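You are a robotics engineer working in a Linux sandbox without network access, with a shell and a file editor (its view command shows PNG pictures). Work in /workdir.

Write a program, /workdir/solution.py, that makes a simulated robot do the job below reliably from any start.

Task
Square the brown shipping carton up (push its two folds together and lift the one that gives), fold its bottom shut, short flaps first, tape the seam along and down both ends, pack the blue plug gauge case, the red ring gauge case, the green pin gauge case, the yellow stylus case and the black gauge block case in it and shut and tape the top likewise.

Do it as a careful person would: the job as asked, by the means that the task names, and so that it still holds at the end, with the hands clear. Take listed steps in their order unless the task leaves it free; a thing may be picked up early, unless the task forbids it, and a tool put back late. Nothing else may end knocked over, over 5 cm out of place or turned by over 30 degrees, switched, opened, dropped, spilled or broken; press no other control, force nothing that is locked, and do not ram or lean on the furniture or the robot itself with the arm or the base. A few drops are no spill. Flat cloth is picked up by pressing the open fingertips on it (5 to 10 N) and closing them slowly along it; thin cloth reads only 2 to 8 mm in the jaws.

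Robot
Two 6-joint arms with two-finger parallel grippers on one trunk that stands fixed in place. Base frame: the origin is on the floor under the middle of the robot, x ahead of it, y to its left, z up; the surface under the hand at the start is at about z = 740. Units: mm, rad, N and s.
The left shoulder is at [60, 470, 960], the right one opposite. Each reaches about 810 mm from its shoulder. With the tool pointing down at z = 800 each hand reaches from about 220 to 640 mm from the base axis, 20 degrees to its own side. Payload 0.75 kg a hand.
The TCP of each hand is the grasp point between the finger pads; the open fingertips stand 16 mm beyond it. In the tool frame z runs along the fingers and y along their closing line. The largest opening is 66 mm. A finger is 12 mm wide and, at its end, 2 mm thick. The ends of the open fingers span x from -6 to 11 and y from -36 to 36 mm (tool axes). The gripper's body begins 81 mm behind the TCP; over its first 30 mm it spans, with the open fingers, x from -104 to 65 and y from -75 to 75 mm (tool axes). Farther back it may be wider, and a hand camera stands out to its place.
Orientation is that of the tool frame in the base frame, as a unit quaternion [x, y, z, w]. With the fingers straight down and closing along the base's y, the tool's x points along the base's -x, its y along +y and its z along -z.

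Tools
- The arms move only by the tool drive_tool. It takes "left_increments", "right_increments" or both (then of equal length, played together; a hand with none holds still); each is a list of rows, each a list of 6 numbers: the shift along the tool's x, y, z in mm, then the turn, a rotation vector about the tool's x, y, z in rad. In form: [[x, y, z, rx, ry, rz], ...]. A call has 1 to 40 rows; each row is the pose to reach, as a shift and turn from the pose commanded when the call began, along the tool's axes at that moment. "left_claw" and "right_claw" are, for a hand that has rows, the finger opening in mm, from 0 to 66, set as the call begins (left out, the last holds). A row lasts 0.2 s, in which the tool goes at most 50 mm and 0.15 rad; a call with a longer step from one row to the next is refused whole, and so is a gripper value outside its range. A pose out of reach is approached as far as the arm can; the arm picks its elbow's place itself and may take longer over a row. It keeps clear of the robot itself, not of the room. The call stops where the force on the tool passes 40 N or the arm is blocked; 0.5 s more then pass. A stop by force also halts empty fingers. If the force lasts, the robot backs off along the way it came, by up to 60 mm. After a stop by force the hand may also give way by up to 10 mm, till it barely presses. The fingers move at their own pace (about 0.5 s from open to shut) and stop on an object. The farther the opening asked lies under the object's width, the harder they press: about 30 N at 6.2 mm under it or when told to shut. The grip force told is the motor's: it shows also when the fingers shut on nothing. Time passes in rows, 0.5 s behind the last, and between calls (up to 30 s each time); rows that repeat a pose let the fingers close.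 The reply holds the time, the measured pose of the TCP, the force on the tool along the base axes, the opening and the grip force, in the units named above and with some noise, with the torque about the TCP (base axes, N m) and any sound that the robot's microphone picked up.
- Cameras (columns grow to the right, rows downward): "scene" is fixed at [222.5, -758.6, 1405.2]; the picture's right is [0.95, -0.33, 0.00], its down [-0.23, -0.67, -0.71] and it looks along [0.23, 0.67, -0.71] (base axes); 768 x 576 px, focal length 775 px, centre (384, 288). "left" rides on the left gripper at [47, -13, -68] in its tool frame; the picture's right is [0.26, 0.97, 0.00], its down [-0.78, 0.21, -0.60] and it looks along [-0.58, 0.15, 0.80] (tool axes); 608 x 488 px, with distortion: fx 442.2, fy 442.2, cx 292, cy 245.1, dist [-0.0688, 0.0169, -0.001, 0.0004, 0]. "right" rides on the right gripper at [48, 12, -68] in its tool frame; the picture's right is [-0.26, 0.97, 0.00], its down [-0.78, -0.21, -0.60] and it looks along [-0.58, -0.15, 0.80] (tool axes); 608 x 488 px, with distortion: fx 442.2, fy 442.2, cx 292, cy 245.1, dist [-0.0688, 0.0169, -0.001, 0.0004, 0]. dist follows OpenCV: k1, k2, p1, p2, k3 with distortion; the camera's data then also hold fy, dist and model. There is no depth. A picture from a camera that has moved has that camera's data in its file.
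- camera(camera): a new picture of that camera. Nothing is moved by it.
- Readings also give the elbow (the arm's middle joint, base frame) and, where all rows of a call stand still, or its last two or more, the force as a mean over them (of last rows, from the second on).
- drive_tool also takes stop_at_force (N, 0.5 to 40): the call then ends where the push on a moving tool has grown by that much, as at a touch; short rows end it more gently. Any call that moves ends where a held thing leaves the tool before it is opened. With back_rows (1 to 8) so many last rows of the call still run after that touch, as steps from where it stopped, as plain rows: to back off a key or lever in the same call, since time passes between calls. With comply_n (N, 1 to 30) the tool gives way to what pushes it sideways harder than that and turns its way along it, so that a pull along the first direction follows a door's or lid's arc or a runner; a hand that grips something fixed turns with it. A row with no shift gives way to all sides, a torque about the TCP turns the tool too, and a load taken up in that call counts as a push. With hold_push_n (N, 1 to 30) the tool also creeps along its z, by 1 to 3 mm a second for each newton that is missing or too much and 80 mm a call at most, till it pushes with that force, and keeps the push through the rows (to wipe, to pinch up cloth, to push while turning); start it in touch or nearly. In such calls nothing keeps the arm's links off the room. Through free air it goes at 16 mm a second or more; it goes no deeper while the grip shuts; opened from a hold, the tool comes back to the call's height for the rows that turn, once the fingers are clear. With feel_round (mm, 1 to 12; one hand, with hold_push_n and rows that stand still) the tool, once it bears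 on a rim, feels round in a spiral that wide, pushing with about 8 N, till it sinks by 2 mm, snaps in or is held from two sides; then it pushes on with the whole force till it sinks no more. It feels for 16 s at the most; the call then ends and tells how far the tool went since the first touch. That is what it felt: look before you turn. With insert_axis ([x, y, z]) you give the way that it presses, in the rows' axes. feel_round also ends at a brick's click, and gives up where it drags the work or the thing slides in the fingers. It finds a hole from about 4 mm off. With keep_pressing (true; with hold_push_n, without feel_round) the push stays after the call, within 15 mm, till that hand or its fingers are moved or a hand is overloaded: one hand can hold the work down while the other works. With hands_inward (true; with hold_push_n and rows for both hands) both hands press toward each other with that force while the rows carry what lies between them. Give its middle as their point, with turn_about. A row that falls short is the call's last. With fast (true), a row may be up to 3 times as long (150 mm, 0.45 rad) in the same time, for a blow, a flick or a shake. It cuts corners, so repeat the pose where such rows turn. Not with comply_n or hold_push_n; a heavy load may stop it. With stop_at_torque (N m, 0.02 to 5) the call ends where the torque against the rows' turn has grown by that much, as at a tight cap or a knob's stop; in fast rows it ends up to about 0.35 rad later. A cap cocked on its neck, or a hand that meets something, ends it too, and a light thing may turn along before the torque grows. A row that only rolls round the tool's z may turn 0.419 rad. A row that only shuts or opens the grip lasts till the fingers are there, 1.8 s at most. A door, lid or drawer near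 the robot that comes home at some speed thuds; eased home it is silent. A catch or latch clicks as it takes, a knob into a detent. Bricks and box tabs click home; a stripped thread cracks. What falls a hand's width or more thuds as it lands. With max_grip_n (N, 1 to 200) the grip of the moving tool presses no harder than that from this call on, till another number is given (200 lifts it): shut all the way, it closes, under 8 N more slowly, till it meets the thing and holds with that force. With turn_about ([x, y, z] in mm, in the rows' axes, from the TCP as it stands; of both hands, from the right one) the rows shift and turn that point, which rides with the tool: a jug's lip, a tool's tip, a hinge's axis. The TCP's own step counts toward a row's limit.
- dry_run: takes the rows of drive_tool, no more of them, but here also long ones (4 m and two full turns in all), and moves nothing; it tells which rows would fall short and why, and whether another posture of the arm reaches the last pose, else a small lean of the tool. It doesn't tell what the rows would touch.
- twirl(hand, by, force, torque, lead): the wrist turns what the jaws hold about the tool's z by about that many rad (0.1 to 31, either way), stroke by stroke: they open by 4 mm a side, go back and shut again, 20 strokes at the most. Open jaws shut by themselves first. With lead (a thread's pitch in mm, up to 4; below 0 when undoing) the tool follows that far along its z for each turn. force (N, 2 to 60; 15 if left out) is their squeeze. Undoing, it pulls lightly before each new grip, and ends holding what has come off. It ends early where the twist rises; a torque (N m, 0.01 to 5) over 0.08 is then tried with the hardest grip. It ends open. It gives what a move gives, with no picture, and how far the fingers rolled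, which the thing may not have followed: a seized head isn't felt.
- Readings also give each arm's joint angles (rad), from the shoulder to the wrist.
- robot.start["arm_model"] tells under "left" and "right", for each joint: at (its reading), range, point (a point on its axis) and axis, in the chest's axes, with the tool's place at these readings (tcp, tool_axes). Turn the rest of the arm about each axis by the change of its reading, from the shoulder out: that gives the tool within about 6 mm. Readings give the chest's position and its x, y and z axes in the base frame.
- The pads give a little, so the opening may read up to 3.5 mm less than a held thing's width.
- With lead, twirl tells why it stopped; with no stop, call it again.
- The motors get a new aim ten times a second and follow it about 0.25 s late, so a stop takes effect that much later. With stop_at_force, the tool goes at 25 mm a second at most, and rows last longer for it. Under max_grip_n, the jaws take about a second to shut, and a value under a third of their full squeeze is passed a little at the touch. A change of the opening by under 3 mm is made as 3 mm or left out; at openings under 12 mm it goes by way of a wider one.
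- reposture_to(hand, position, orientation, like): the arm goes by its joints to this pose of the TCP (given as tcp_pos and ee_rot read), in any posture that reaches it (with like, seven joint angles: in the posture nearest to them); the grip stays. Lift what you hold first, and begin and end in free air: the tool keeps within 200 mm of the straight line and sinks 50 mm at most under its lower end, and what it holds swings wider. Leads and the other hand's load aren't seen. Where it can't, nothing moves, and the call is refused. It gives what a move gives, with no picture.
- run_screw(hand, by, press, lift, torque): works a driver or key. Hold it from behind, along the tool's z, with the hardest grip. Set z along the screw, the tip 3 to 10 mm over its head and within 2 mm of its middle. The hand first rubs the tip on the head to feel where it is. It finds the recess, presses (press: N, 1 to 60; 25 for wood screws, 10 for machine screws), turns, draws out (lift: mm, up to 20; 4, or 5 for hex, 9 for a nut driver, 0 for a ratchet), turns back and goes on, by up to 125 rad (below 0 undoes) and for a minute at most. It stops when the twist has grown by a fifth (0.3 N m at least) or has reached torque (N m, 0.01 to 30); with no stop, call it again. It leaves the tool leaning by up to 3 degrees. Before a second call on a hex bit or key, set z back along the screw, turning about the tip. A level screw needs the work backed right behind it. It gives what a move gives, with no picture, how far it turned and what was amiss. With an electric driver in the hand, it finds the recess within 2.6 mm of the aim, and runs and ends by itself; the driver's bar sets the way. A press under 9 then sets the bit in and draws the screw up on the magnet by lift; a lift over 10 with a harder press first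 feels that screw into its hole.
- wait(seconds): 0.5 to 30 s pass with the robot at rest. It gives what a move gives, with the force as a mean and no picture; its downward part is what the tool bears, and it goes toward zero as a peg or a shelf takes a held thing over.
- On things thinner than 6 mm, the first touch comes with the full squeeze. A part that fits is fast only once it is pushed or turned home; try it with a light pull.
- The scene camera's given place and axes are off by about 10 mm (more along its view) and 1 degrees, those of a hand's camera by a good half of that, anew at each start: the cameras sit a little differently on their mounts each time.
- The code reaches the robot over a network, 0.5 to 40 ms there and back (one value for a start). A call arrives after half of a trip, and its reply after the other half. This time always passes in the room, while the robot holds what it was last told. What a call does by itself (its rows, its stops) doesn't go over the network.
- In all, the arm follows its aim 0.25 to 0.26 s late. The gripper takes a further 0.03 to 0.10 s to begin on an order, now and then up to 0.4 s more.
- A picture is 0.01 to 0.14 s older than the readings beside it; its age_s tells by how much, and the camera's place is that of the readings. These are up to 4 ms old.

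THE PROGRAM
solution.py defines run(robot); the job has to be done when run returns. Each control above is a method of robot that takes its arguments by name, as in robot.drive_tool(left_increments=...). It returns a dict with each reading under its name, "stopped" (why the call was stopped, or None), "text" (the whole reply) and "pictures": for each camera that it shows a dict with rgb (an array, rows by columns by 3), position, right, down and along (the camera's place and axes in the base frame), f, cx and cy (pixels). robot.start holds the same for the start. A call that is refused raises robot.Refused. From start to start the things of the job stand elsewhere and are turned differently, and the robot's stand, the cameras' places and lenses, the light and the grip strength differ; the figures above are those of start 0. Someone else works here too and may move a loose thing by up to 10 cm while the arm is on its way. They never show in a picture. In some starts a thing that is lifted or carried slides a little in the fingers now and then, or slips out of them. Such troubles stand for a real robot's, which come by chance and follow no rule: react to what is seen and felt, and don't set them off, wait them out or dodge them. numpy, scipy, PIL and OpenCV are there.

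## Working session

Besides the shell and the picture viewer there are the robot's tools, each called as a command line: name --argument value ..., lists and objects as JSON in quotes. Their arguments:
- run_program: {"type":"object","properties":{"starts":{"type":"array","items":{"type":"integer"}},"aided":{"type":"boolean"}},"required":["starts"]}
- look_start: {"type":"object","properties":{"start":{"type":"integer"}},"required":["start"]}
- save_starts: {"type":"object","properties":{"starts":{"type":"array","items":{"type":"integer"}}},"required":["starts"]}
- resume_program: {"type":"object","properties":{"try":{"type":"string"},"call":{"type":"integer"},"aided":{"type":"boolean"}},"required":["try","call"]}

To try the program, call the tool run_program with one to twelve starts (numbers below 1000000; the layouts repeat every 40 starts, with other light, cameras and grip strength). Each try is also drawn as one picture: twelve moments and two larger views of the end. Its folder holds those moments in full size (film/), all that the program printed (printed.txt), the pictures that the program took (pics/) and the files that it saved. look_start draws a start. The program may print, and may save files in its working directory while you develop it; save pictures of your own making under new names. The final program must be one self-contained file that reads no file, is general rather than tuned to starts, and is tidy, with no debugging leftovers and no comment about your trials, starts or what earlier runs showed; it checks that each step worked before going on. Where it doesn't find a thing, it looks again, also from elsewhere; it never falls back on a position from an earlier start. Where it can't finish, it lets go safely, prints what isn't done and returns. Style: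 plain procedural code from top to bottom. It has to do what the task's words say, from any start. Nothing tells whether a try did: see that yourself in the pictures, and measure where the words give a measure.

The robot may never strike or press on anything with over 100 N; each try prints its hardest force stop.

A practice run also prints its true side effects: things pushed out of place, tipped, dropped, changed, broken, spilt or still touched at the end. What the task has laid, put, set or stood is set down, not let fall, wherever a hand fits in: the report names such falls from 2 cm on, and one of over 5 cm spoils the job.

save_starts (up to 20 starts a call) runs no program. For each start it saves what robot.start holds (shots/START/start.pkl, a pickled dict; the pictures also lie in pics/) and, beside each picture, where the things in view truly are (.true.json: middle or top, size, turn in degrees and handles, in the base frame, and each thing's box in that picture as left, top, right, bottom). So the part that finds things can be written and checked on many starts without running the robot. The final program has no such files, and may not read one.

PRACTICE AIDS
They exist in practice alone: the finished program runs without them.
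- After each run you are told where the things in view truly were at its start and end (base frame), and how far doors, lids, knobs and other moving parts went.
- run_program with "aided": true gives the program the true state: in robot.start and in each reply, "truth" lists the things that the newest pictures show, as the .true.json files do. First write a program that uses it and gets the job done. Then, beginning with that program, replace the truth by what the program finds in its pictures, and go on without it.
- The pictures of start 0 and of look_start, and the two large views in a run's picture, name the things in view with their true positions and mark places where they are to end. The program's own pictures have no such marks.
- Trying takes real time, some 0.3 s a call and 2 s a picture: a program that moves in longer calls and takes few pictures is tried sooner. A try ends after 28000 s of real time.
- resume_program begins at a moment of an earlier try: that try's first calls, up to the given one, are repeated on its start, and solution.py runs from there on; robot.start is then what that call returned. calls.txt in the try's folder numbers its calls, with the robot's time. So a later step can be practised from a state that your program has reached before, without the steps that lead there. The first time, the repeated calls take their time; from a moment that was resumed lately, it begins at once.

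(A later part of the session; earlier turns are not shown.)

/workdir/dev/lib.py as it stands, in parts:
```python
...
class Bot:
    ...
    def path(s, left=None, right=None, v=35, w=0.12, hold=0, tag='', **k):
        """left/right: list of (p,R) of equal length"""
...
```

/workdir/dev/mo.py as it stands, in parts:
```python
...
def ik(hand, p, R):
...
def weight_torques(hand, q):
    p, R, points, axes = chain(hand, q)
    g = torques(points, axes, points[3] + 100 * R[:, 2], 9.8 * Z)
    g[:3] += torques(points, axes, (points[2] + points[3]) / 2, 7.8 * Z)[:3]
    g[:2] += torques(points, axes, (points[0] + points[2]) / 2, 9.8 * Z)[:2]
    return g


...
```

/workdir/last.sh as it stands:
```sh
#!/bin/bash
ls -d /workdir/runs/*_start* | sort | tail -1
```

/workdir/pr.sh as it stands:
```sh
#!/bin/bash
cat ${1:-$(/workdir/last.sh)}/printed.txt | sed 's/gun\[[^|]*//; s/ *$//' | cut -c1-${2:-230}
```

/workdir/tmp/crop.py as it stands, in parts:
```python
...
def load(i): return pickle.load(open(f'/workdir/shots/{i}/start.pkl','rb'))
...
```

```bash
cd /workdir; ls; ls dev runs
```

```text
dev
last.sh
pics
pr.sh
runs
shots
solution.py
start0
tmp
x.sh
y.sh
dev:
__pycache__
aid.py
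cam.py
head.py
kin.py
lib.py
mo.py

runs:
002_start1
004_start38
005_start3
006_start13
007_start31
008_start38
009_start38
010_start38
011_start38
012_start38
013_start38
014_start38
015_start38
016_start38
017_start38
018_start38
019_start38
020_start38
021_start38
022_start38
022_start39
023_start38
```

```bash
cd /workdir; cat dev/mo.py; echo ------; cat dev/aid.py; echo ------; cat y.sh; echo -----; cat solution.py
```

```text
import numpy as np
from scipy.spatial.transform import Rotation

X, Y, Z = np.eye(3)
rad = np.radians
HANDS = ('left', 'right')
SIDE = {'left': -1.0, 'right': 1.0}
SHOULDER = {'left': np.array([60., 470., 960.]), 'right': np.array([60., -470., 960.])}
UPPER, FORE, WRIST = np.hypot(60, 300), 300., 199.8
BEND = np.arctan2(60, 300)
LIMITS = np.array([[-3.0, 3.0], [-1.77, 1.19], [0.3, 3.05], [-3.0, 3.0], [0.2, 2.16], [-3.0, 3.0]])
FLANGE = np.array([[0, 0, 1.], [0, 1, 0], [-1, 0, 0]])
STIFFNESS = np.array([165., 200., 330., 70., 130., 16.])
SAG = np.array([0, 0.0027, 0.0014, 0.007, 0.004, 0])
FRICTION = np.array([0.003, 0.0072, 0.0075, 0.003, 0.004, 0.003])
GEARING = np.array([0.0003, 0.0015, 0.0002, 0.0005, 0.0005, 0])
S = {}


class Trouble(Exception):
    pass


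def unit(v):
    v = np.asarray(v, float)
    return v / np.linalg.norm(v)


def mat(r):
    return Rotation.from_rotvec(r).as_matrix()


def rot(axis, angle):
    x, y, z = unit(axis)
    K = np.array([[0, -z, y], [z, 0, -x], [-y, x, 0]])
    return np.eye(3) + np.sin(angle) * K + (1 - np.cos(angle)) * K @ K


def rotvec(R):
    return Rotation.from_matrix(R).as_rotvec()


def frame(z, x):
    z = unit(z)
    x = unit(np.asarray(x, float) - np.dot(x, z) * z)
    return np.column_stack([x, np.cross(z, x), z])


def chain(hand, q):
    s = SIDE[hand]
    A = rot(Z, s * q[0])
    elbow = SHOULDER[hand] + A @ rot(Y, q[1]) @ [60., 0, 300.]
    B = A @ rot(Y, q[1] + q[2] - np.pi / 2)
    wrist = elbow + B[:, 0] * FORE
    C = B @ rot(X, s * q[3])
    D = C @ rot(Y, q[4])
    R = D @ rot(X, s * q[5]) @ FLANGE
    points = np.array([SHOULDER[hand], SHOULDER[hand], elbow, wrist, wrist, wrist])
    axes = np.array([s * Z, A[:, 1], A[:, 1], s * B[:, 0], C[:, 1], s * D[:, 0]])
    return wrist + R[:, 2] * WRIST, R, points, axes


def fk(hand, q):
    return chain(hand, q)[:2]


def ik(hand, p, R):
    s = SIDE[hand]
    w = np.asarray(p) - R[:, 2] * WRIST - SHOULDER[hand]
    d = min(np.linalg.norm(w), UPPER + FORE - 0.001)
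    q1 = np.arctan2(w[1], w[0])
    q2 = np.arctan2(np.hypot(w[0], w[1]), w[2]) - np.arccos((UPPER**2 + d * d - FORE**2) / (2 * UPPER * d)) - BEND
    q3 = np.pi - np.arccos((UPPER**2 + FORE**2 - d * d) / (2 * UPPER * FORE)) + BEND
    M = (rot(Z, q1) @ rot(Y, q2 + q3 - np.pi / 2)).T @ R @ FLANGE.T
    return np.array([s * q1, q2, q3, s * np.arctan2(M[1, 0], -M[2, 0]), np.arccos(np.clip(M[0, 0], -1, 1)),
                     s * np.arctan2(M[0, 1], M[0, 2])])


def margin(hand, p, R):
    q = ik(hand, p, R)
    return min((q - LIMITS[:, 0]).min(), (LIMITS[:, 1] - q).min())


def torques(points, axes, at, force):
    return np.sum(np.cross((at - points) / 1000, force) * axes, axis=1)


def weight_torques(hand, q):
    p, R, points, axes = chain(hand, q)
    g = torques(points, axes, points[3] + 100 * R[:, 2], 9.8 * Z)
    g[:3] += torques(points, axes, (points[2] + points[3]) / 2, 7.8 * Z)[:3]
    g[:2] += torques(points, axes, (points[0] + points[2]) / 2, 9.8 * Z)[:2]
    return g


def call(name, **arguments):
    reply = getattr(S['robot'], name)(**arguments)
    S['now'].update(reply)
    return reply


def reading(hand):
    return np.array(S['now'][hand + '_tcp_pos'], float), Rotation.from_quat(S['now'][hand + '_ee_rot']).as_matrix()


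def joints(hand):
    return ik(hand, *reading(hand)) + S[hand]['offset']


def pose(hand):
    return fk(hand, joints(hand))


def goal(hand):
    return fk(hand, S[hand]['q'])


def restart(hand):
    S[hand].update(q=joints(hand), sent=reading(hand), slip=np.zeros(6), push=np.zeros(3), trim=np.zeros(6))


def command(hand, q, push):
    """The pose to send so that the soft, rubbing joints come to q while the tool pushes with this force."""
    arm = S[hand]
    arm['slip'] = np.clip(arm['slip'] + (q - arm['q']) / 0.004, -1, 1)
    arm['q'], arm['push'] = q, push
    p, R, points, axes = chain(hand, q)
    load = torques(points, axes, p + R @ arm['tip'], push)
    if arm['load'] is not None:
        load += torques(points, axes, p + R @ arm['load'][1], arm['load'][0] * Z)
    g = weight_torques(hand, q)
    give = load / STIFFNESS + SAG * g + (FRICTION + GEARING * np.abs(g + load)) * arm['slip']
    return fk(hand, q - arm['offset'] + give + arm['trim'])


def play(tracks, **options):
    """tracks: for each hand a list of (joint angles, push), one for each row."""
    count = len(next(iter(tracks.values())))
    for first in range(0, count, 40):
        arguments = dict(options)
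        for hand, track in tracks.items():
            p0, R0 = S[hand]['sent']
            rows = []
            for q, push in track[first:first + 40]:
                p, R = S[hand]['sent'] = command(hand, q, push)
                rows.append([float(v) for v in np.r_[R0.T @ (p - p0), rotvec(R0.T @ R)]])
            arguments[hand + '_increments'] = rows
        if call('drive_tool', **arguments)['stopped']:
            for hand in tracks:
                restart(hand)
            return False
    return True


def move(left=None, right=None, speed=25., turn=0.1, hold=0, by_joints=False, **options):
    """Takes the hands through lists of (position, axes) or (position, axes, push). False if it was stopped."""
    ways = {h: [(*goal(h), S[h]['push'])] + [(np.asarray(w[0], float), w[1], np.asarray(w[2] if len(w) > 2 else (0, 0, 0), float))
                                             for w in way] for h, way in (('left', left), ('right', right)) if way}
    tracks = {h: [] for h in ways}
    for i in range(len(next(iter(ways.values()))) - 1):
        def between(h, t):
            (p0, R0, f0), (p1, R1, f1) = ways[h][i:i + 2]
            if by_joints:
                return (1 - t) * ik(h, p0, R0) + t * ik(h, p1, R1), f0 + t * (f1 - f0)
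            return ik(h, p0 + t * (p1 - p0), mat(t * rotvec(R1 @ R0.T)) @ R0), f0 + t * (f1 - f0)
        need = 0
        for h in ways:
            P = [fk(h, between(h, t)[0]) for t in np.linspace(0, 1, 7)]
            need = max(need, np.linalg.norm(ways[h][i + 1][2] - ways[h][i][2]) / 6,
                       *[6 * max(np.linalg.norm(b[0] - a[0]) / speed, np.linalg.norm(rotvec(b[1] @ a[1].T)) / turn) for a, b in zip(P, P[1:])])
        n = int(need) + 1
        for h in ways:
            tracks[h] += [between(h, (j + 1) / n) for j in range(n)]
    for h, track in tracks.items():
        Q = np.array([S[h]['q']] + [t[0] for t in track])
        if np.any(Q[1:] < LIMITS[:, 0] - 0.03) or np.any(Q[1:] > LIMITS[:, 1] + 0.02) or np.abs(np.diff(Q, axis=0)).max() > 1:
            raise Trouble(f'the {h} arm cannot go there {Q.min(0).round(2)} {Q.max(0).round(2)}')
        track += [track[-1]] * hold
    return play(tracks, **options)


def settle(*hands, within=1.5):
    for _ in range(3):
        off = [h for h in hands if np.linalg.norm(np.subtract(*[p + R @ S[h]['tip'] for p, R in (pose(h), goal(h))])) > within]
        if not off:
            return
        for h in off:
            miss = S[h]['q'] - joints(h)
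            S[h]['trim'] = S[h]['trim'] + np.clip(miss, -0.02, 0.02)
        play({h: [(S[h]['q'], S[h]['push'])] for h in off})


def begin(robot):
    S.update(robot=robot, now=dict(robot.start))
    for hand in HANDS:
        S[hand] = dict(offset=np.zeros(6), tip=np.array([2., 0, 16]), load=None)
        restart(hand)
------
"""aided-experiment helpers on top of mo.py"""
import sys,pickle,copy
sys.path.insert(0,'/workdir/dev')
import mo
from mo import *
from lib import carton_truth, OFF
np.set_printoptions(precision=1, suppress=True, linewidth=200)
LOG=[]; T={}; N=[0]
_call=mo.call
def call(name,**k):
    o=_call(name,**k); N[0]+=1
    for t in o.get('truth',[]): T[t['name'].replace('brown shipping ','')]=dict(t,n=N[0])
    LOG.append(dict(o,n=N[0],name=name,state=copy.deepcopy({k:v for k,v in S.items() if k not in('robot','now')})))
    for k in o:
        if 'out of reach' in k or 'sound' in k or 'heard' in k: print('   >>',N[0],k,o[k])
    return o
mo.call=call
def start(robot,run=None,n=None):
    begin(robot)
    for t in robot.start.get('truth',[]): T[t['name'].replace('brown shipping ','')]=dict(t,n=n or 0)
    for h in HANDS: S[h]['offset']=OFF[h].copy(); S[h]['q']=joints(h)
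    if run:
        l=[l for l in pickle.load(open(f'/workdir/runs/{run}/log.pkl','rb')) if l['n']==n][0]; N[0]=n
        if 'state' in l:
            S.update(l['state'])
            if l.get('stopped'):
                for h in HANDS: restart(h)
        else:
            for h in HANDS: S[h]['sent']=l['raw'][h]
def angles():
    out=[]
    for k,t in sorted(T.items()):
        if t['n']==N[0] and 'now' in t and abs(t['now'])>3 and 'back wall' not in k and not('right wall' in k and T.get('carton left wall',{}).get('n')==N[0]): out.append(''.join(w[0] for w in k.split()[1:]).upper()+f"={t['now']:.0f}")
    try:
        C,R,th=ct(); out.append(f"M{(C+80*R[:,2]).round().astype(int)} r{np.degrees(rotvec(R@near_axes(R).T)).round().astype(int)}")
    except Exception as e: pass
    return ' '.join(out)
def near_axes(R): return np.where(np.abs(R)>=np.abs(R).max(0),np.sign(R),0)
def ct(): return carton_truth(S['now']['truth'])
def show(tag='',hs=HANDS):
    s=f'#{N[0]} {tag}'
    for h in hs:
        (p,R),(g,G)=pose(h),goal(h); t=S[h]['tip']
        s+=f" {h[0]}{(p+R@t).round().astype(int)} e{(p+R@t-g-G@t).round().astype(int)} F{np.array(S['now'][h+'_ft_force']).round().astype(int)}"
    print(s,(S['now']['stopped'] or '')[11:70],'|',angles())
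def mv(tag='',**k):
    r=move(**k); show(tag,[h for h in HANDS if k.get(h)]); return r
def pic(*cs):
    for c in cs: call('camera',camera=c)
def save(): pickle.dump(LOG,open('log.pkl','wb')); print(' '*1500)
def at(tip,R,push=(0,0,0),pt=(2,0,16)): return np.asarray(tip,float)-R@pt,R,np.asarray(push,float)
def lean(toward,deg,x): return frame(-Z*np.cos(rad(deg))-unit(toward)*np.sin(rad(deg)),x)
def look(h,eye,to,up=Z):
    Mp=np.array([47.4,12.5*SIDE[h],-67.7]); a=unit([-0.577,-0.153*SIDE[h],0.803]); d=unit([-0.776,-0.205*SIDE[h],-0.597])
    R=frame(unit(np.array(to,float)-eye),up)@frame(a,d).T
    return np.array(eye,float)-R@Mp,R
------
#!/bin/bash
# usage: y.sh [run n] <<E body E
( echo "import sys; sys.path.insert(0,'/workdir/dev')
from aid import *
def run(robot):
    start(robot${1:+,'$1',$2})
    try: main()
    finally: save()"; cat ) > /workdir/solution.py
-----
import sys; sys.path.insert(0,'/workdir/dev')
from aid import *
def run(robot):
    start(robot,'021_start38',44)
    try: main()
    finally: save()
def main():
    mv(right=[(goal('right')[0]+[0,-60,60],goal('right')[1])])
    pic('scene')
    C,R,th=ct(); u=-R[:,0]; u[2]=0; u=unit(u); w=np.cross(u,Z); M=C+Z*80
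    G=M+Z*30
    RL=lean(u+0.3*-w,55,-u)
    def hands(out,ang=0,g=G,f=0):
        T=rot(u,rad(ang)); a=rad(30*np.sin(rad(ang))**2)
        R=T@frame(u,-w); R=rot(R[:,1]*np.sign(R[:,1]@w+1e-6),-a)@R if ang else R
        return dict(left=[at(g+u*(118.5+out),RL,-f*u)],right=[at(g-u*(118.5+out),R,f*u)])
    for a in (0,45,90): print([ (ik(h,*v[0][:2]),v[0][1][:,2]) for h,v in hands(0,a).items()])
    mv(**hands(40,0,G+Z*100),by_joints=True,left_claw=0,right_claw=56)
    mv(**hands(12)); settle(*HANDS); show()
    mv(**hands(0,f=10),speed=6,hold=1)
    pic('scene')
    # carry to the left first
    G2=G+u*110
    for a,z in [(0,25),(0,45),(30,80),(60,80),(90,80),(90,25)]:
        g=G2+Z*z if z>25 or a else G+Z*z
        mv(str(a),**hands(0,a,g,10),speed=12,turn=0.08)
    pic('scene')
    g=G2.copy(); g[2]=740+131-2
    mv(**hands(0,90,g,10),speed=6,hold=1)
    mv(**hands(25,90,g),speed=10,hold=1)
    pic('scene')
```

resume_program --try "runs/021_start38" --call 44 --aided true

```text
start 38: the program ran to its end; ended at 81 s after 17 calls; force stops 1, the hardest at 40 N; side effects: rp carton back is still touched; picture: runs/024_start38/film.png
truly, at the start (base frame, mm): brown shipping carton middle [410.0, -100.0, 742.0], turned -90.0 degrees; blue plug gauge case middle [492.0, 206.0, 758.0], turned -90.0 degrees; brown shipping carton inside top [365.0, -100.0, 823.0], turned -90.0 degrees; red ring gauge case middle [512.0, 120.0, 759.0], turned -90.0 degrees; green pin gauge case middle [350.0, 120.0, 760.0], turned -90.0 degrees; yellow stylus case middle [365.0, 206.0, 757.0], turned -90.0 degrees; black gauge block case middle [430.0, 120.0, 758.0], turned -90.0 degrees; grey outgoing tray middle [430.0, 160.0, 748.0], turned -90.0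 degrees; brown shipping carton left bottom flap middle [323.0, -65.0, 748.0], turned to 0.0 degrees (shut 90.0, open 0.0); brown shipping carton front bottom flap middle [319.0, -100.0, 742.0], turned to 0.0 degrees (shut 90.0, open 0.0); brown shipping carton left wall middle [410.0, -65.0, 748.0], turned to 2.0 degrees (shut 90.0, open 0.0); brown shipping carton back bottom flap middle [319.0, -260.0, 751.0], turned to 0.0 degrees (shut 90.0, open 0.0); brown shipping carton back wall middle [410.0, -260.0, 751.0], turned to 178.0 degrees (shut 90.0, open 0.0); brown shipping carton right bottom flap middle [323.0, -295.0, 745.0], turned to -0.0 degrees (shut 90.0, open 0.0); brown shipping carton left top flap middle [497.0, -65.0, 748.0], turned to 0.0 degrees (shut 90.0, open 0.0); brown shipping carton front top flap middle [501.0, -100.0, 742.0], turned to 0.0 degrees (shut 90.0, open 0.0)
truly, at the end (base frame, mm): brown shipping carton middle [401.0, -117.0, 742.0], turned -91.0 degrees; blue plug gauge case middle [492.0, 206.0, 758.0], turned -90.0 degrees; yellow stylus case middle [365.0, 206.0, 757.0], turned -90.0 degrees; brown shipping carton back wall middle [401.0, -56.0, 893.0], turned to 67.7 degrees (shut 90.0, open 0.0); brown shipping carton left wall middle [402.0, 30.0, 817.0], turned to 112.3 degrees (shut 90.0, open 0.0); brown shipping carton right wall middle [400.0, -203.0, 818.0], turned to 112.3 degrees (shut 90.0, open 0.0); brown shipping carton back top flap middle [493.0, -57.0, 894.0], turned to -0.7 degrees (shut 90.0, open 0.0); brown shipping carton left top flap middle [490.0, 29.0, 817.0], turned to 0.6 degrees (shut 90.0, open 0.0); brown shipping carton back bottom flap middle [310.0, -55.0, 893.0], turned to 0.0 degrees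 (shut 90.0, open 0.0); brown shipping carton right top flap middle [487.0, -204.0, 818.0], turned to 0.9 degrees (shut 90.0, open 0.0); brown shipping carton left bottom flap middle [315.0, 31.0, 817.0], turned to -0.0 degrees (shut 90.0, open 0.0); brown shipping carton right bottom flap middle [312.0, -202.0, 818.0], turned to 0.3 degrees (shut 90.0, open 0.0); red tape gun middle [439.0, -467.0, 769.0], turned -1.0 degrees; grey outgoing tray middle [430.0, 160.0, 748.0], turned -90.0 degrees; brown shipping carton front top flap middle [492.0, -118.0, 742.0], turned to 0.9 degrees (shut 90.0, open 0.0); brown shipping carton front bottom flap middle [309.0, -116.0, 742.0], turned to 1.0 degrees (shut 90.0, open 0.0)
truly, parts that move: brown shipping carton left bottom flap turns from 90 (shut) to 0 (open) degrees: 0 at the start, 0 to 0 on the way, -0 at the end; brown shipping carton front bottom flap turns from 90 (shut) to 0 (open) degrees: 0 at the start, 0 to 1.1 on the way, 1 at the end; brown shipping carton left wall turns from 90 (shut) to 0 (open) degrees: 2 at the start, 2 to 135 on the way, 112.3 at the end; brown shipping carton back bottom flap turns from 90 (shut) to 0 (open) degrees: 0 at the start, 0 to 0 on the way, 0 at the end; brown shipping carton back wall turns from 90 (shut) to 0 (open) degrees: 178 at the start, 45 to 178 on the way, 67.7 at the end; brown shipping carton right bottom flap turns from 90 (shut) to 0 (open) degrees: -0 at the start, -0 to 0.4 on the way, 0.3 at the end; brown shipping carton left top flap turns from 90 (shut) to 0 (open) degrees: 0 at the start, 0 to 0.6 on the way, 0.6 at the end; brown shipping carton front top flap turns from 90 (shut) to 0 (open) degrees: 0 at the start, 0 to 0.9 on the way, 0.9 at the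 end
 898] e[ 6  0 19] F[ 0 16 -2] r[ 415 -366  883] e[ 4 -5  4] F[  5 -18  -5]  | LW=87 M[ 411 -242  830] r[-3  1 -1]
#53 0 l[403 -26 921] e[ -7 -12  23] F[ 5 -6 -2] r[ 408 -245  902] e[-3  6  3] F[ 4 -1 -5]  | LW=87 M[ 403 -119  824] r[0 0 0]
#54 30 l[403 -23 954] e[-8 -9 20] F[-1  0 -3] r[ 408 -244  935] e[-3  7  2] F[ 5 -1 -3]  | LW=88 M[ 401 -117  824] r[ 0  0 -1]
#55 60 l[404 -23 955] e[-7 -9 22] F[ 0  0 -2] r[ 406 -244  936] e[-5  7  2] F[ 2 -1 -4]  | LW=88 M[ 401 -117  824] r[ 0  0 -1]
#56 90 l[404 -24 957] e[ -7 -10  23] F[-1 -1 -3] r[ 408 -243  939] e[-3  9  5] F[-4 -1  1]  | LW=88 M[ 401 -117  824] r[ 0  0 -1]
#57 90 l[406 -27 911] e[ -5 -13  33] F[0 0 8] r[ 409 -242  884] e[-2  9  6] F[1 0 2]  | LW=90 M[ 401 -117  824] r[ 0  0 -1]
#59  l[408 -29 911] e[ -3 -15  42] F[-1  0 14] r[ 408 -243  874] e[-2  9  5] F[ 1 -2  2]  | LW=90 M[ 401 -117  824] r[ 0  0 -1]
#60  l[413   5 899] e[ 2 -6 30] F[ 3 -3  1] r[ 413 -277  871] e[ 2 -1  2] F[2 1 0]  | LW=112 M[ 401 -117  824] r[ 0  0 -1]
```

```bash
cd /workdir; ./pr.sh; ls runs/024_start38/pics runs/024_start38/film; tail -20 runs/024_start38/calls.txt
```

```text
#45  r[ 412 -319 1001] e[1 0 4] F[ 0  1 -4]  | LW=90 M[ 411 -243  824] r[0 0 0]
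[(array([1. , 0.8, 1.3, 1.2, 0.3, 1.3]), array([ 0.2, -0.8, -0.6])), (array([-0.3,  0.8,  2. ,  1.3,  1.7, -1.2]), array([0., 1., 0.]))]
[(array([1. , 0.8, 1.3, 1.2, 0.3, 1.3]), array([ 0.2, -0.8, -0.6])), (array([-0.3,  0.6,  2.2,  1.4,  1.4, -0.4]), array([ 0.2,  1. , -0.2]))]
[(array([1. , 0.8, 1.3, 1.2, 0.3, 1.3]), array([ 0.2, -0.8, -0.6])), (array([-0.2,  0.5,  2.1,  1.1,  1.3,  0.6]), array([ 0. ,  0.9, -0.5]))]
#47  l[412 -85 964] e[ 1 -1 11] F[-4  6 -1] r[ 410 -400  959] e[-1  1  5] F[2 0 2]  | LW=90 M[ 411 -243  824] r[0 0 0]
#48  l[ 413 -115  865] e[ 2 -3 12] F[-4  5  2] r[ 414 -374  872] e[ 3  0 18] F[-13   0  28]  | LW=90 M[ 411 -243  824] r[0 0 0]
#49  l[ 413 -116  860] e[0 0 0] F[ 0 -1  0] r[ 414 -373  872] e[0 0 0] F[-1 -1  2] row 1 (right hand): the force on the tool passed its limit  | LW=90 M[ 411 -243  824] r[0 0 0]
#50  l[ 412 -128  871] e[ 2 -3 17] F[-6 19  3] r[ 417 -370  871] e[ 7 -8 18] F[ -4 -23  28]  | LW=89 M[ 411 -248  824] r[0 0 0]
#52 0 l[ 417 -124  898] e[ 6  0 19] F[ 0 16 -2] r[ 415 -366  883] e[ 4 -5  4] F[  5 -18  -5]  | LW=87 M[ 411 -242  830] r[-3  1 -1]
#53 0 l[403 -26 921] e[ -7 -12  23] F[ 5 -6 -2] r[ 408 -245  902] e[-3  6  3] F[ 4 -1 -5]  | LW=87 M[ 403 -119  824] r[0 0 0]
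#54 30 l[403 -23 954] e[-8 -9 20] F[-1  0 -3] r[ 408 -244  935] e[-3  7  2] F[ 5 -1 -3]  | LW=88 M[ 401 -117  824] r[ 0  0 -1]
#55 60 l[404 -23 955] e[-7 -9 22] F[ 0  0 -2] r[ 406 -244  936] e[-5  7  2] F[ 2 -1 -4]  | LW=88 M[ 401 -117  824] r[ 0  0 -1]
#56 90 l[404 -24 957] e[ -7 -10  23] F[-1 -1 -3] r[ 408 -243  939] e[-3  9  5] F[-4 -1  1]  | LW=88 M[ 401 -117  824] r[ 0  0 -1]
#57 90 l[406 -27 911] e[ -5 -13  33] F[0 0 8] r[ 409 -242  884] e[-2  9  6] F[1 0 2]  | LW=90 M[ 401 -117  824] r[ 0  0 -1]
#59  l[408 -29 911] e[ -3 -15  42] F[-1  0 14] r[ 408 -243  874] e[-2  9  5] F[ 1 -2  2]  | LW=90 M[ 401 -117  824] r[ 0  0 -1]
#60  l[413   5 899] e[ 2 -6 30] F[ 3 -3  1] r[ 413 -277  871] e[ 2 -1  2] F[2 1 0]  | LW=112 M[ 401 -117  824] r[ 0  0 -1]

runs/024_start38/film:
00_39s.png
01_44s.png
02_49s.png
03_54s.png
04_56s.png
05_63s.png
06_67s.png
07_73s.png
08_78s.png
09_78s.png
10_81s.png
11_81s.png

runs/024_start38/pics:
060_scene.json
060_scene.png
066_scene.json
066_scene.png
075_scene.json
075_scene.png
078_scene.json
078_scene.png
42 52.2 s drive_tool
43 54.1 s drive_tool
44 55.0 s drive_tool
45 56.3 s drive_tool
46 56.3 s camera
47 63.0 s drive_tool
48 64.5 s drive_tool
49 65.5 s drive_tool
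50 67.1 s drive_tool
51 67.1 s camera
52 68.2 s drive_tool
53 70.8 s drive_tool
54 72.7 s drive_tool
55 74.8 s drive_tool
56 76.8 s drive_tool
57 78.3 s drive_tool
58 78.3 s camera
59 79.4 s drive_tool
60 80.8 s drive_tool
61 80.8 s camera
```

View /workdir/runs/024_start38/film.png

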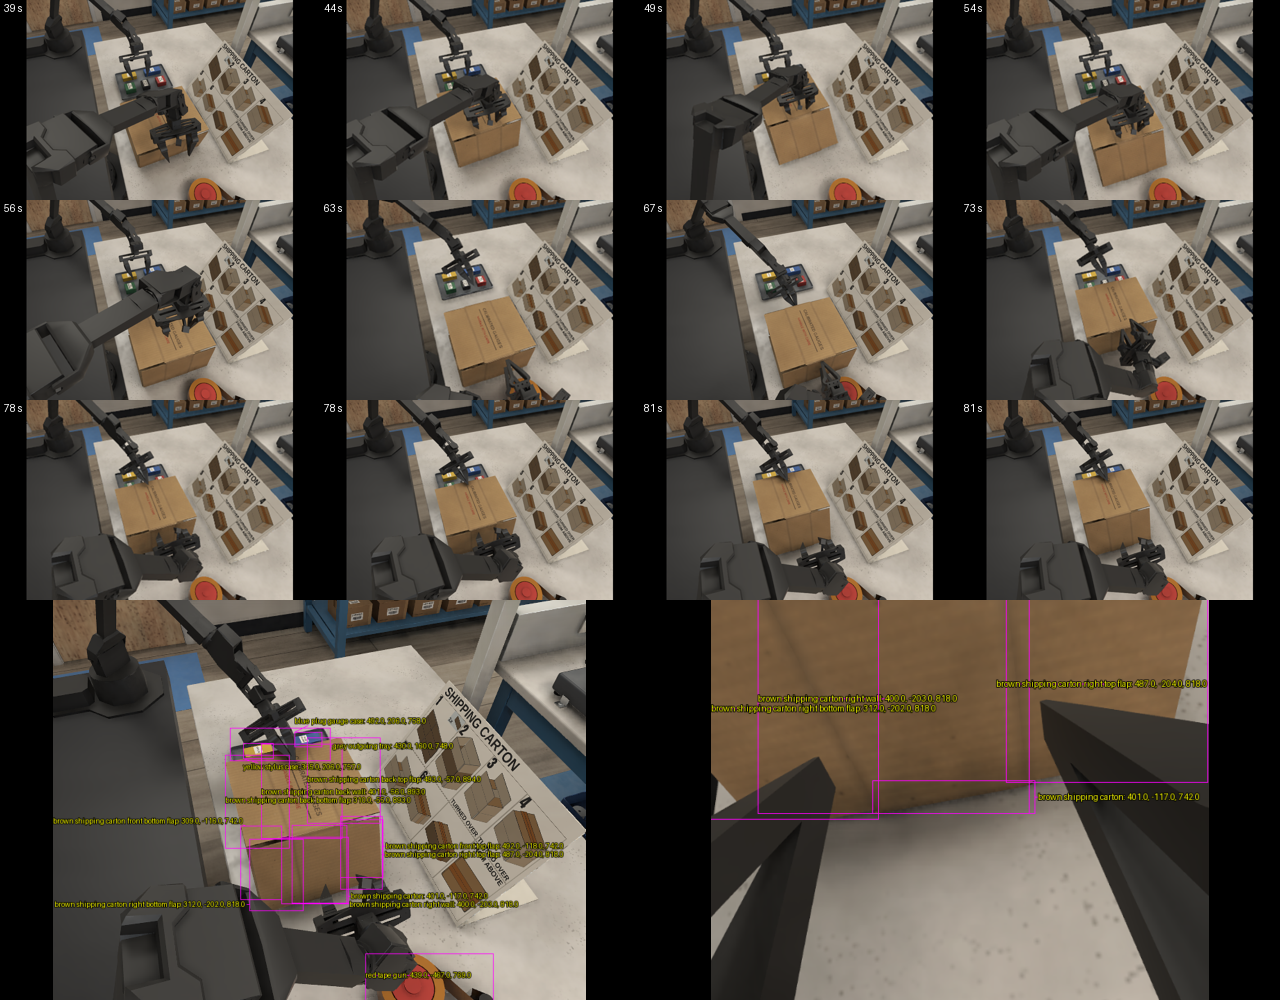

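```bash
cd /workdir; cat > tmp/jl.py <<'E'
import sys,pickle; sys.path.insert(0,'/workdir/dev')
import numpy as np
from mo import *
np.set_printoptions(precision=1, suppress=True, linewidth=220)
L=pickle.load(open(sys.argv[1]+'/log.pkl','rb'))
for h in sys.argv[2:]:
  for l in L:
    if l['name']!='drive_tool': continue
    st=l['state'][h]
    qr=ik(h,np.array(l[h+'_tcp_pos']),Rotation.from_quat(l[h+'_ee_rot']).as_matrix())
    qc=ik(h,*st['sent']); qg=st['q']-st['offset']
    print(l['n'],h[0],np.round(qr,2)*10,'cmd-read',(qc-qr)*1000,'cmd-goal',(qc-qg)*1000,'slip',st['slip'],'g',weight_torques(h,qr)[1:5])
E
python3 tmp/jl.py runs/024_start38 left right; cat tmp/*id*.py 2>/dev/null | head -60; ls tmp
```

```text
45 l [  6.    4.6  18.1  11.3   7.2 -17.9] cmd-read [ -3.4 -20.4  10.4   1.   -3.3 -11.4] cmd-goal [ -4.1 -20.   10.    2.3  -1.2 -12.4] slip [0. 0. 0. 0. 0. 0.] g [-7.7 -3.5  0.4  0.2]
47 l [ 9.   5.4 13.8  8.7  4.2 16.3] cmd-read [ 3.8  8.3 -7.5  3.9 -9.7 -0.1] cmd-goal [  3.   -3.9 -14.8  -1.2  -5.8   3. ] slip [ 1.  1. -1. -1. -1.  1.] g [-9.2 -4.6  0.3 -0.4]
48 l [ 9.4  7.7 13.2 12.4  3.  12.5] cmd-read [  2.2   6.3  -1.4  33.3  -6.8 -31.8] cmd-goal [  3.   -4.8 -14.3   4.7  -4.5  -3. ] slip [ 1.  1. -1.  1. -1. -1.] g [-10.   -4.3   0.2  -0.1]
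49 l [ 9.4  7.8 13.2 12.9  3.  12. ] cmd-read [ 0.9  5.8 12.4  8.1 -3.3 -1.5] cmd-goal [  2.2   6.3  -1.4  24.7  -6.8 -23. ] slip [ 1.  1. -1.  1. -1. -1.] g [-10.   -4.3   0.2  -0.1]
50 l [ 9.5  7.9 12.7 11.6  3.  13.4] cmd-read [ 25.3  11.8 -12.2  10.6   0.6   0.2] cmd-goal [ 25.3  -8.  -21.6   3.5   5.1   3. ] slip [ 1.   1.  -1.  -1.   0.9  1. ] g [-10.2  -4.4   0.2  -0.2]
52 l [ 9.4  7.4 12.6 10.2  3.2 14.9] cmd-read [ 31.8 -28.8 -16.7   3.2   4.1   5. ] cmd-goal [ 25.3 -53.9 -21.4   4.1   3.7   3. ] slip [ 1. -1. -1. -1.  1.  1.] g [-10.1  -4.5   0.2  -0.3]
53 l [ 8.2  4.5 17.  15.1  4.   9. ] cmd-read [ -1.1 -18.1   9.5  -1.9  -0.7  -1.2] cmd-goal [ 17.2 -45.2  -3.5  10.9  11.4  -3. ] slip [-1. -1.  1.  1.  1. -1.] g [-8.3 -4.2  0.3  0.2]
54 l [ 8.2  3.9 16.8 13.   4.2 11.2] cmd-read [  0.2 -17.3 -13.6 -20.1   1.8  17.3] cmd-goal [ 17.2 -43.  -20.7   5.5   8.4   3. ] slip [-1. -1. -1. -1.  1.  1.] g [-8.2 -4.3  0.3 -0. ]
55 l [ 8.2  3.9 16.8 12.9  4.2 11.3] cmd-read [  2.  -16.1  -9.2 -10.   -2.7   5.9] cmd-goal [ 17.2 -43.  -20.7   5.5   8.4   3. ] slip [-1. -1. -1. -1.  1.  1.] g [-8.2 -4.3  0.3 -0. ]
56 l [ 8.2  3.9 16.7 12.8  4.2 11.4] cmd-read [  2.4 -16.   -4.7   0.   -5.7  -2.3] cmd-goal [ 17.2 -43.  -20.7   5.5   8.4   3. ] slip [-1. -1. -1. -1.  1.  1.] g [-8.2 -4.4  0.3 -0. ]
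57 l [ 8.2  4.8 17.1 16.4  4.   7.7] cmd-read [  0.6  36.8  12.7   0.7  -6.9 -12.9] cmd-goal [17.2 -5.  -3.5 10.2  3.9 -3. ] slip [-1.  1.  1.  1. -1. -1.] g [-8.4 -4.1  0.3  0.3]
59 l [ 8.2  4.9 17.1 17.   4.   7.1] cmd-read [  0.2  49.5  16.6   0.3  -4.6 -14.7] cmd-goal [17.2 -5.3 -3.6  9.8  6.4 -3. ] slip [-1.   1.   1.   1.  -0.6 -1. ] g [-8.4 -4.1  0.3  0.3]
60 l [ 7.6  4.5 18.  17.3  4.4  6.3] cmd-read [ -4.2   4.5  12.7  15.1  -3.  -25.6] cmd-goal [ -3.  -41.4   3.    5.2   5.7  -3. ] slip [-1. -1.  1.  1.  1. -1.] g [-8.1 -3.9  0.3  0.4]
45 r [  3.9   1.   15.9   0.4  14.6 -12.3] cmd-read [  4.8 -24.1 -11.3 -14.7   7.5   4.7] cmd-goal [ -3.  -32.9 -14.   -3.    4.1  -3. ] slip [-1. -1. -1. -1.  1. -1.] g [-6.1 -4.1  0.   0. ]
47 r [-4.   5.1 19.8 12.9 18.2 -9.7] cmd-read [-4.8  5.3  1.4 -4.6 -7.   8.5] cmd-goal [-3.  -0.7  5.   7.1  7.6  3. ] slip [-1.  1.  1.  1.  1.  1.] g [-6.6 -2.1  0.6  0.8]
48 r [ -3.3   7.5  19.6  13.1  17.2 -11.8] cmd-read [  1.2  36.9 -14.2 -10.8 -27.3 -15.2] cmd-goal [ 3.  -1.2 -9.6  5.7 -0.8 -3. ] slip [ 1.  1. -1.  1. -1. -1.] g [-7.  -1.4  0.4  0.9]
49 r [ -3.3   7.5  19.5  13.1  17.2 -11.7] cmd-read [ -2.4  55.7 -12.4 -20.6 -51.7 -38.5] cmd-goal [  1.2  18.8 -14.2 -10.8 -20.8 -15.2] slip [ 1.  1. -1.  1. -1. -1.] g [-7.  -1.5  0.4  0.9]
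50 r [ -3.2   7.4  19.7  13.4  17.  -12. ] cmd-read [ 45.7  37.7   8.8  -8.2 -25.1  -6.7] cmd-goal [25.3 -0.1  8.2  6.  -0.9 -3. ] slip [ 1.  1.  1.  1. -1. -1.] g [-7.  -1.4  0.4  0.9]
52 r [ -3.2   6.9  20.   13.4  16.9 -11.7] cmd-read [ 39.8 -21.8   4.9  -3.9   9.2  16.3] cmd-goal [ 25.3 -34.6   8.    6.3   7.9   3. ] slip [ 1. -1.  1.  1.  1.  1.] g [-6.9 -1.5  0.4  0.9]
53 r [  0.2   6.1  20.8  16.   15.5 -11.4] cmd-read [  7.6 -21.5   3.6   8.1   7.8   9.4] cmd-goal [ 25.3 -35.8   5.3   6.4  -1.    3. ] slip [ 1. -1.  1.  1. -1.  1.] g [-6.8 -1.8  0.4  0.9]
54 r [ 0.3  4.3 22.  16.8 14.4 -5.6] cmd-read [  4.6 -28.4   2.5  -3.8   3.5  22.6] cmd-goal [ 25.3 -33.3   4.8   4.6   0.6   3. ] slip [ 1. -1.  1.  1. -1.  1.] g [-6.2 -2.2  0.5  0.9]
55 r [ 0.7  2.2 22.6 15.9 11.4  1.3] cmd-read [  5.1 -21.2  -7.9  -4.7   5.9  21.8] cmd-goal [ 25.3 -30.8  -0.6   2.2   4.2   3. ] slip [ 1.  -1.   0.5 -1.  -1.   1. ] g [-5.6 -2.8  0.5  0.7]
56 r [ 1.   2.2 20.7 12.6 11.6  9.2] cmd-read [  2.4  15.2 -20.1  -5.8  22.4  18. ] cmd-goal [ 25.3  -0.1 -13.4  12.1  11.3   3. ] slip [ 1.  1. -1. -1.  1.  1.] g [-6.  -3.2  0.6  0.5]
57 r [ 1.   3.6 21.  13.3 11.1  7.5] cmd-read [ 2.1 11.5  2.2 -0.1  8.9  7.7] cmd-goal [25.3 -0.7  3.5 16.8  3.6 -3. ] slip [ 1.  1.  1.  1. -1. -1.] g [-6.3 -2.7  0.5  0.6]
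59 r [ 1.   3.8 21.1 13.4 11.   7.2] cmd-read [ 2.  13.6 -1.8 -0.3 10.3  9.4] cmd-goal [25.3 -0.8  3.6 16.3  3.8 -3. ] slip [ 1.  1.  1.  1. -1. -1.] g [-6.4 -2.6  0.5  0.6]
60 r [ 0.1  3.8 21.1 12.8 11.4  7. ] cmd-read [-1.3 -3.4  0.1 -8.8 15.2 16.1] cmd-goal [ -3.  -11.7   4.5   0.3   6.9  -3. ] slip [-1.   0.3  1.  -1.   1.  -1. ] g [-6.3 -2.5  0.5  0.6]
a.png
acc_left.png
acc_right.png
b.png
ba.py
ba_008_start38.pkl
crop.py
err.py
grip.py
jl.py
lay.py
m0.png
m20.png
mont.py
orth.py
sfm.py
sfm_008_start38.pkl
stiff.pkl
stiff.py
stiff2.py
stiff3.py
tile.py
true38.pkl
```

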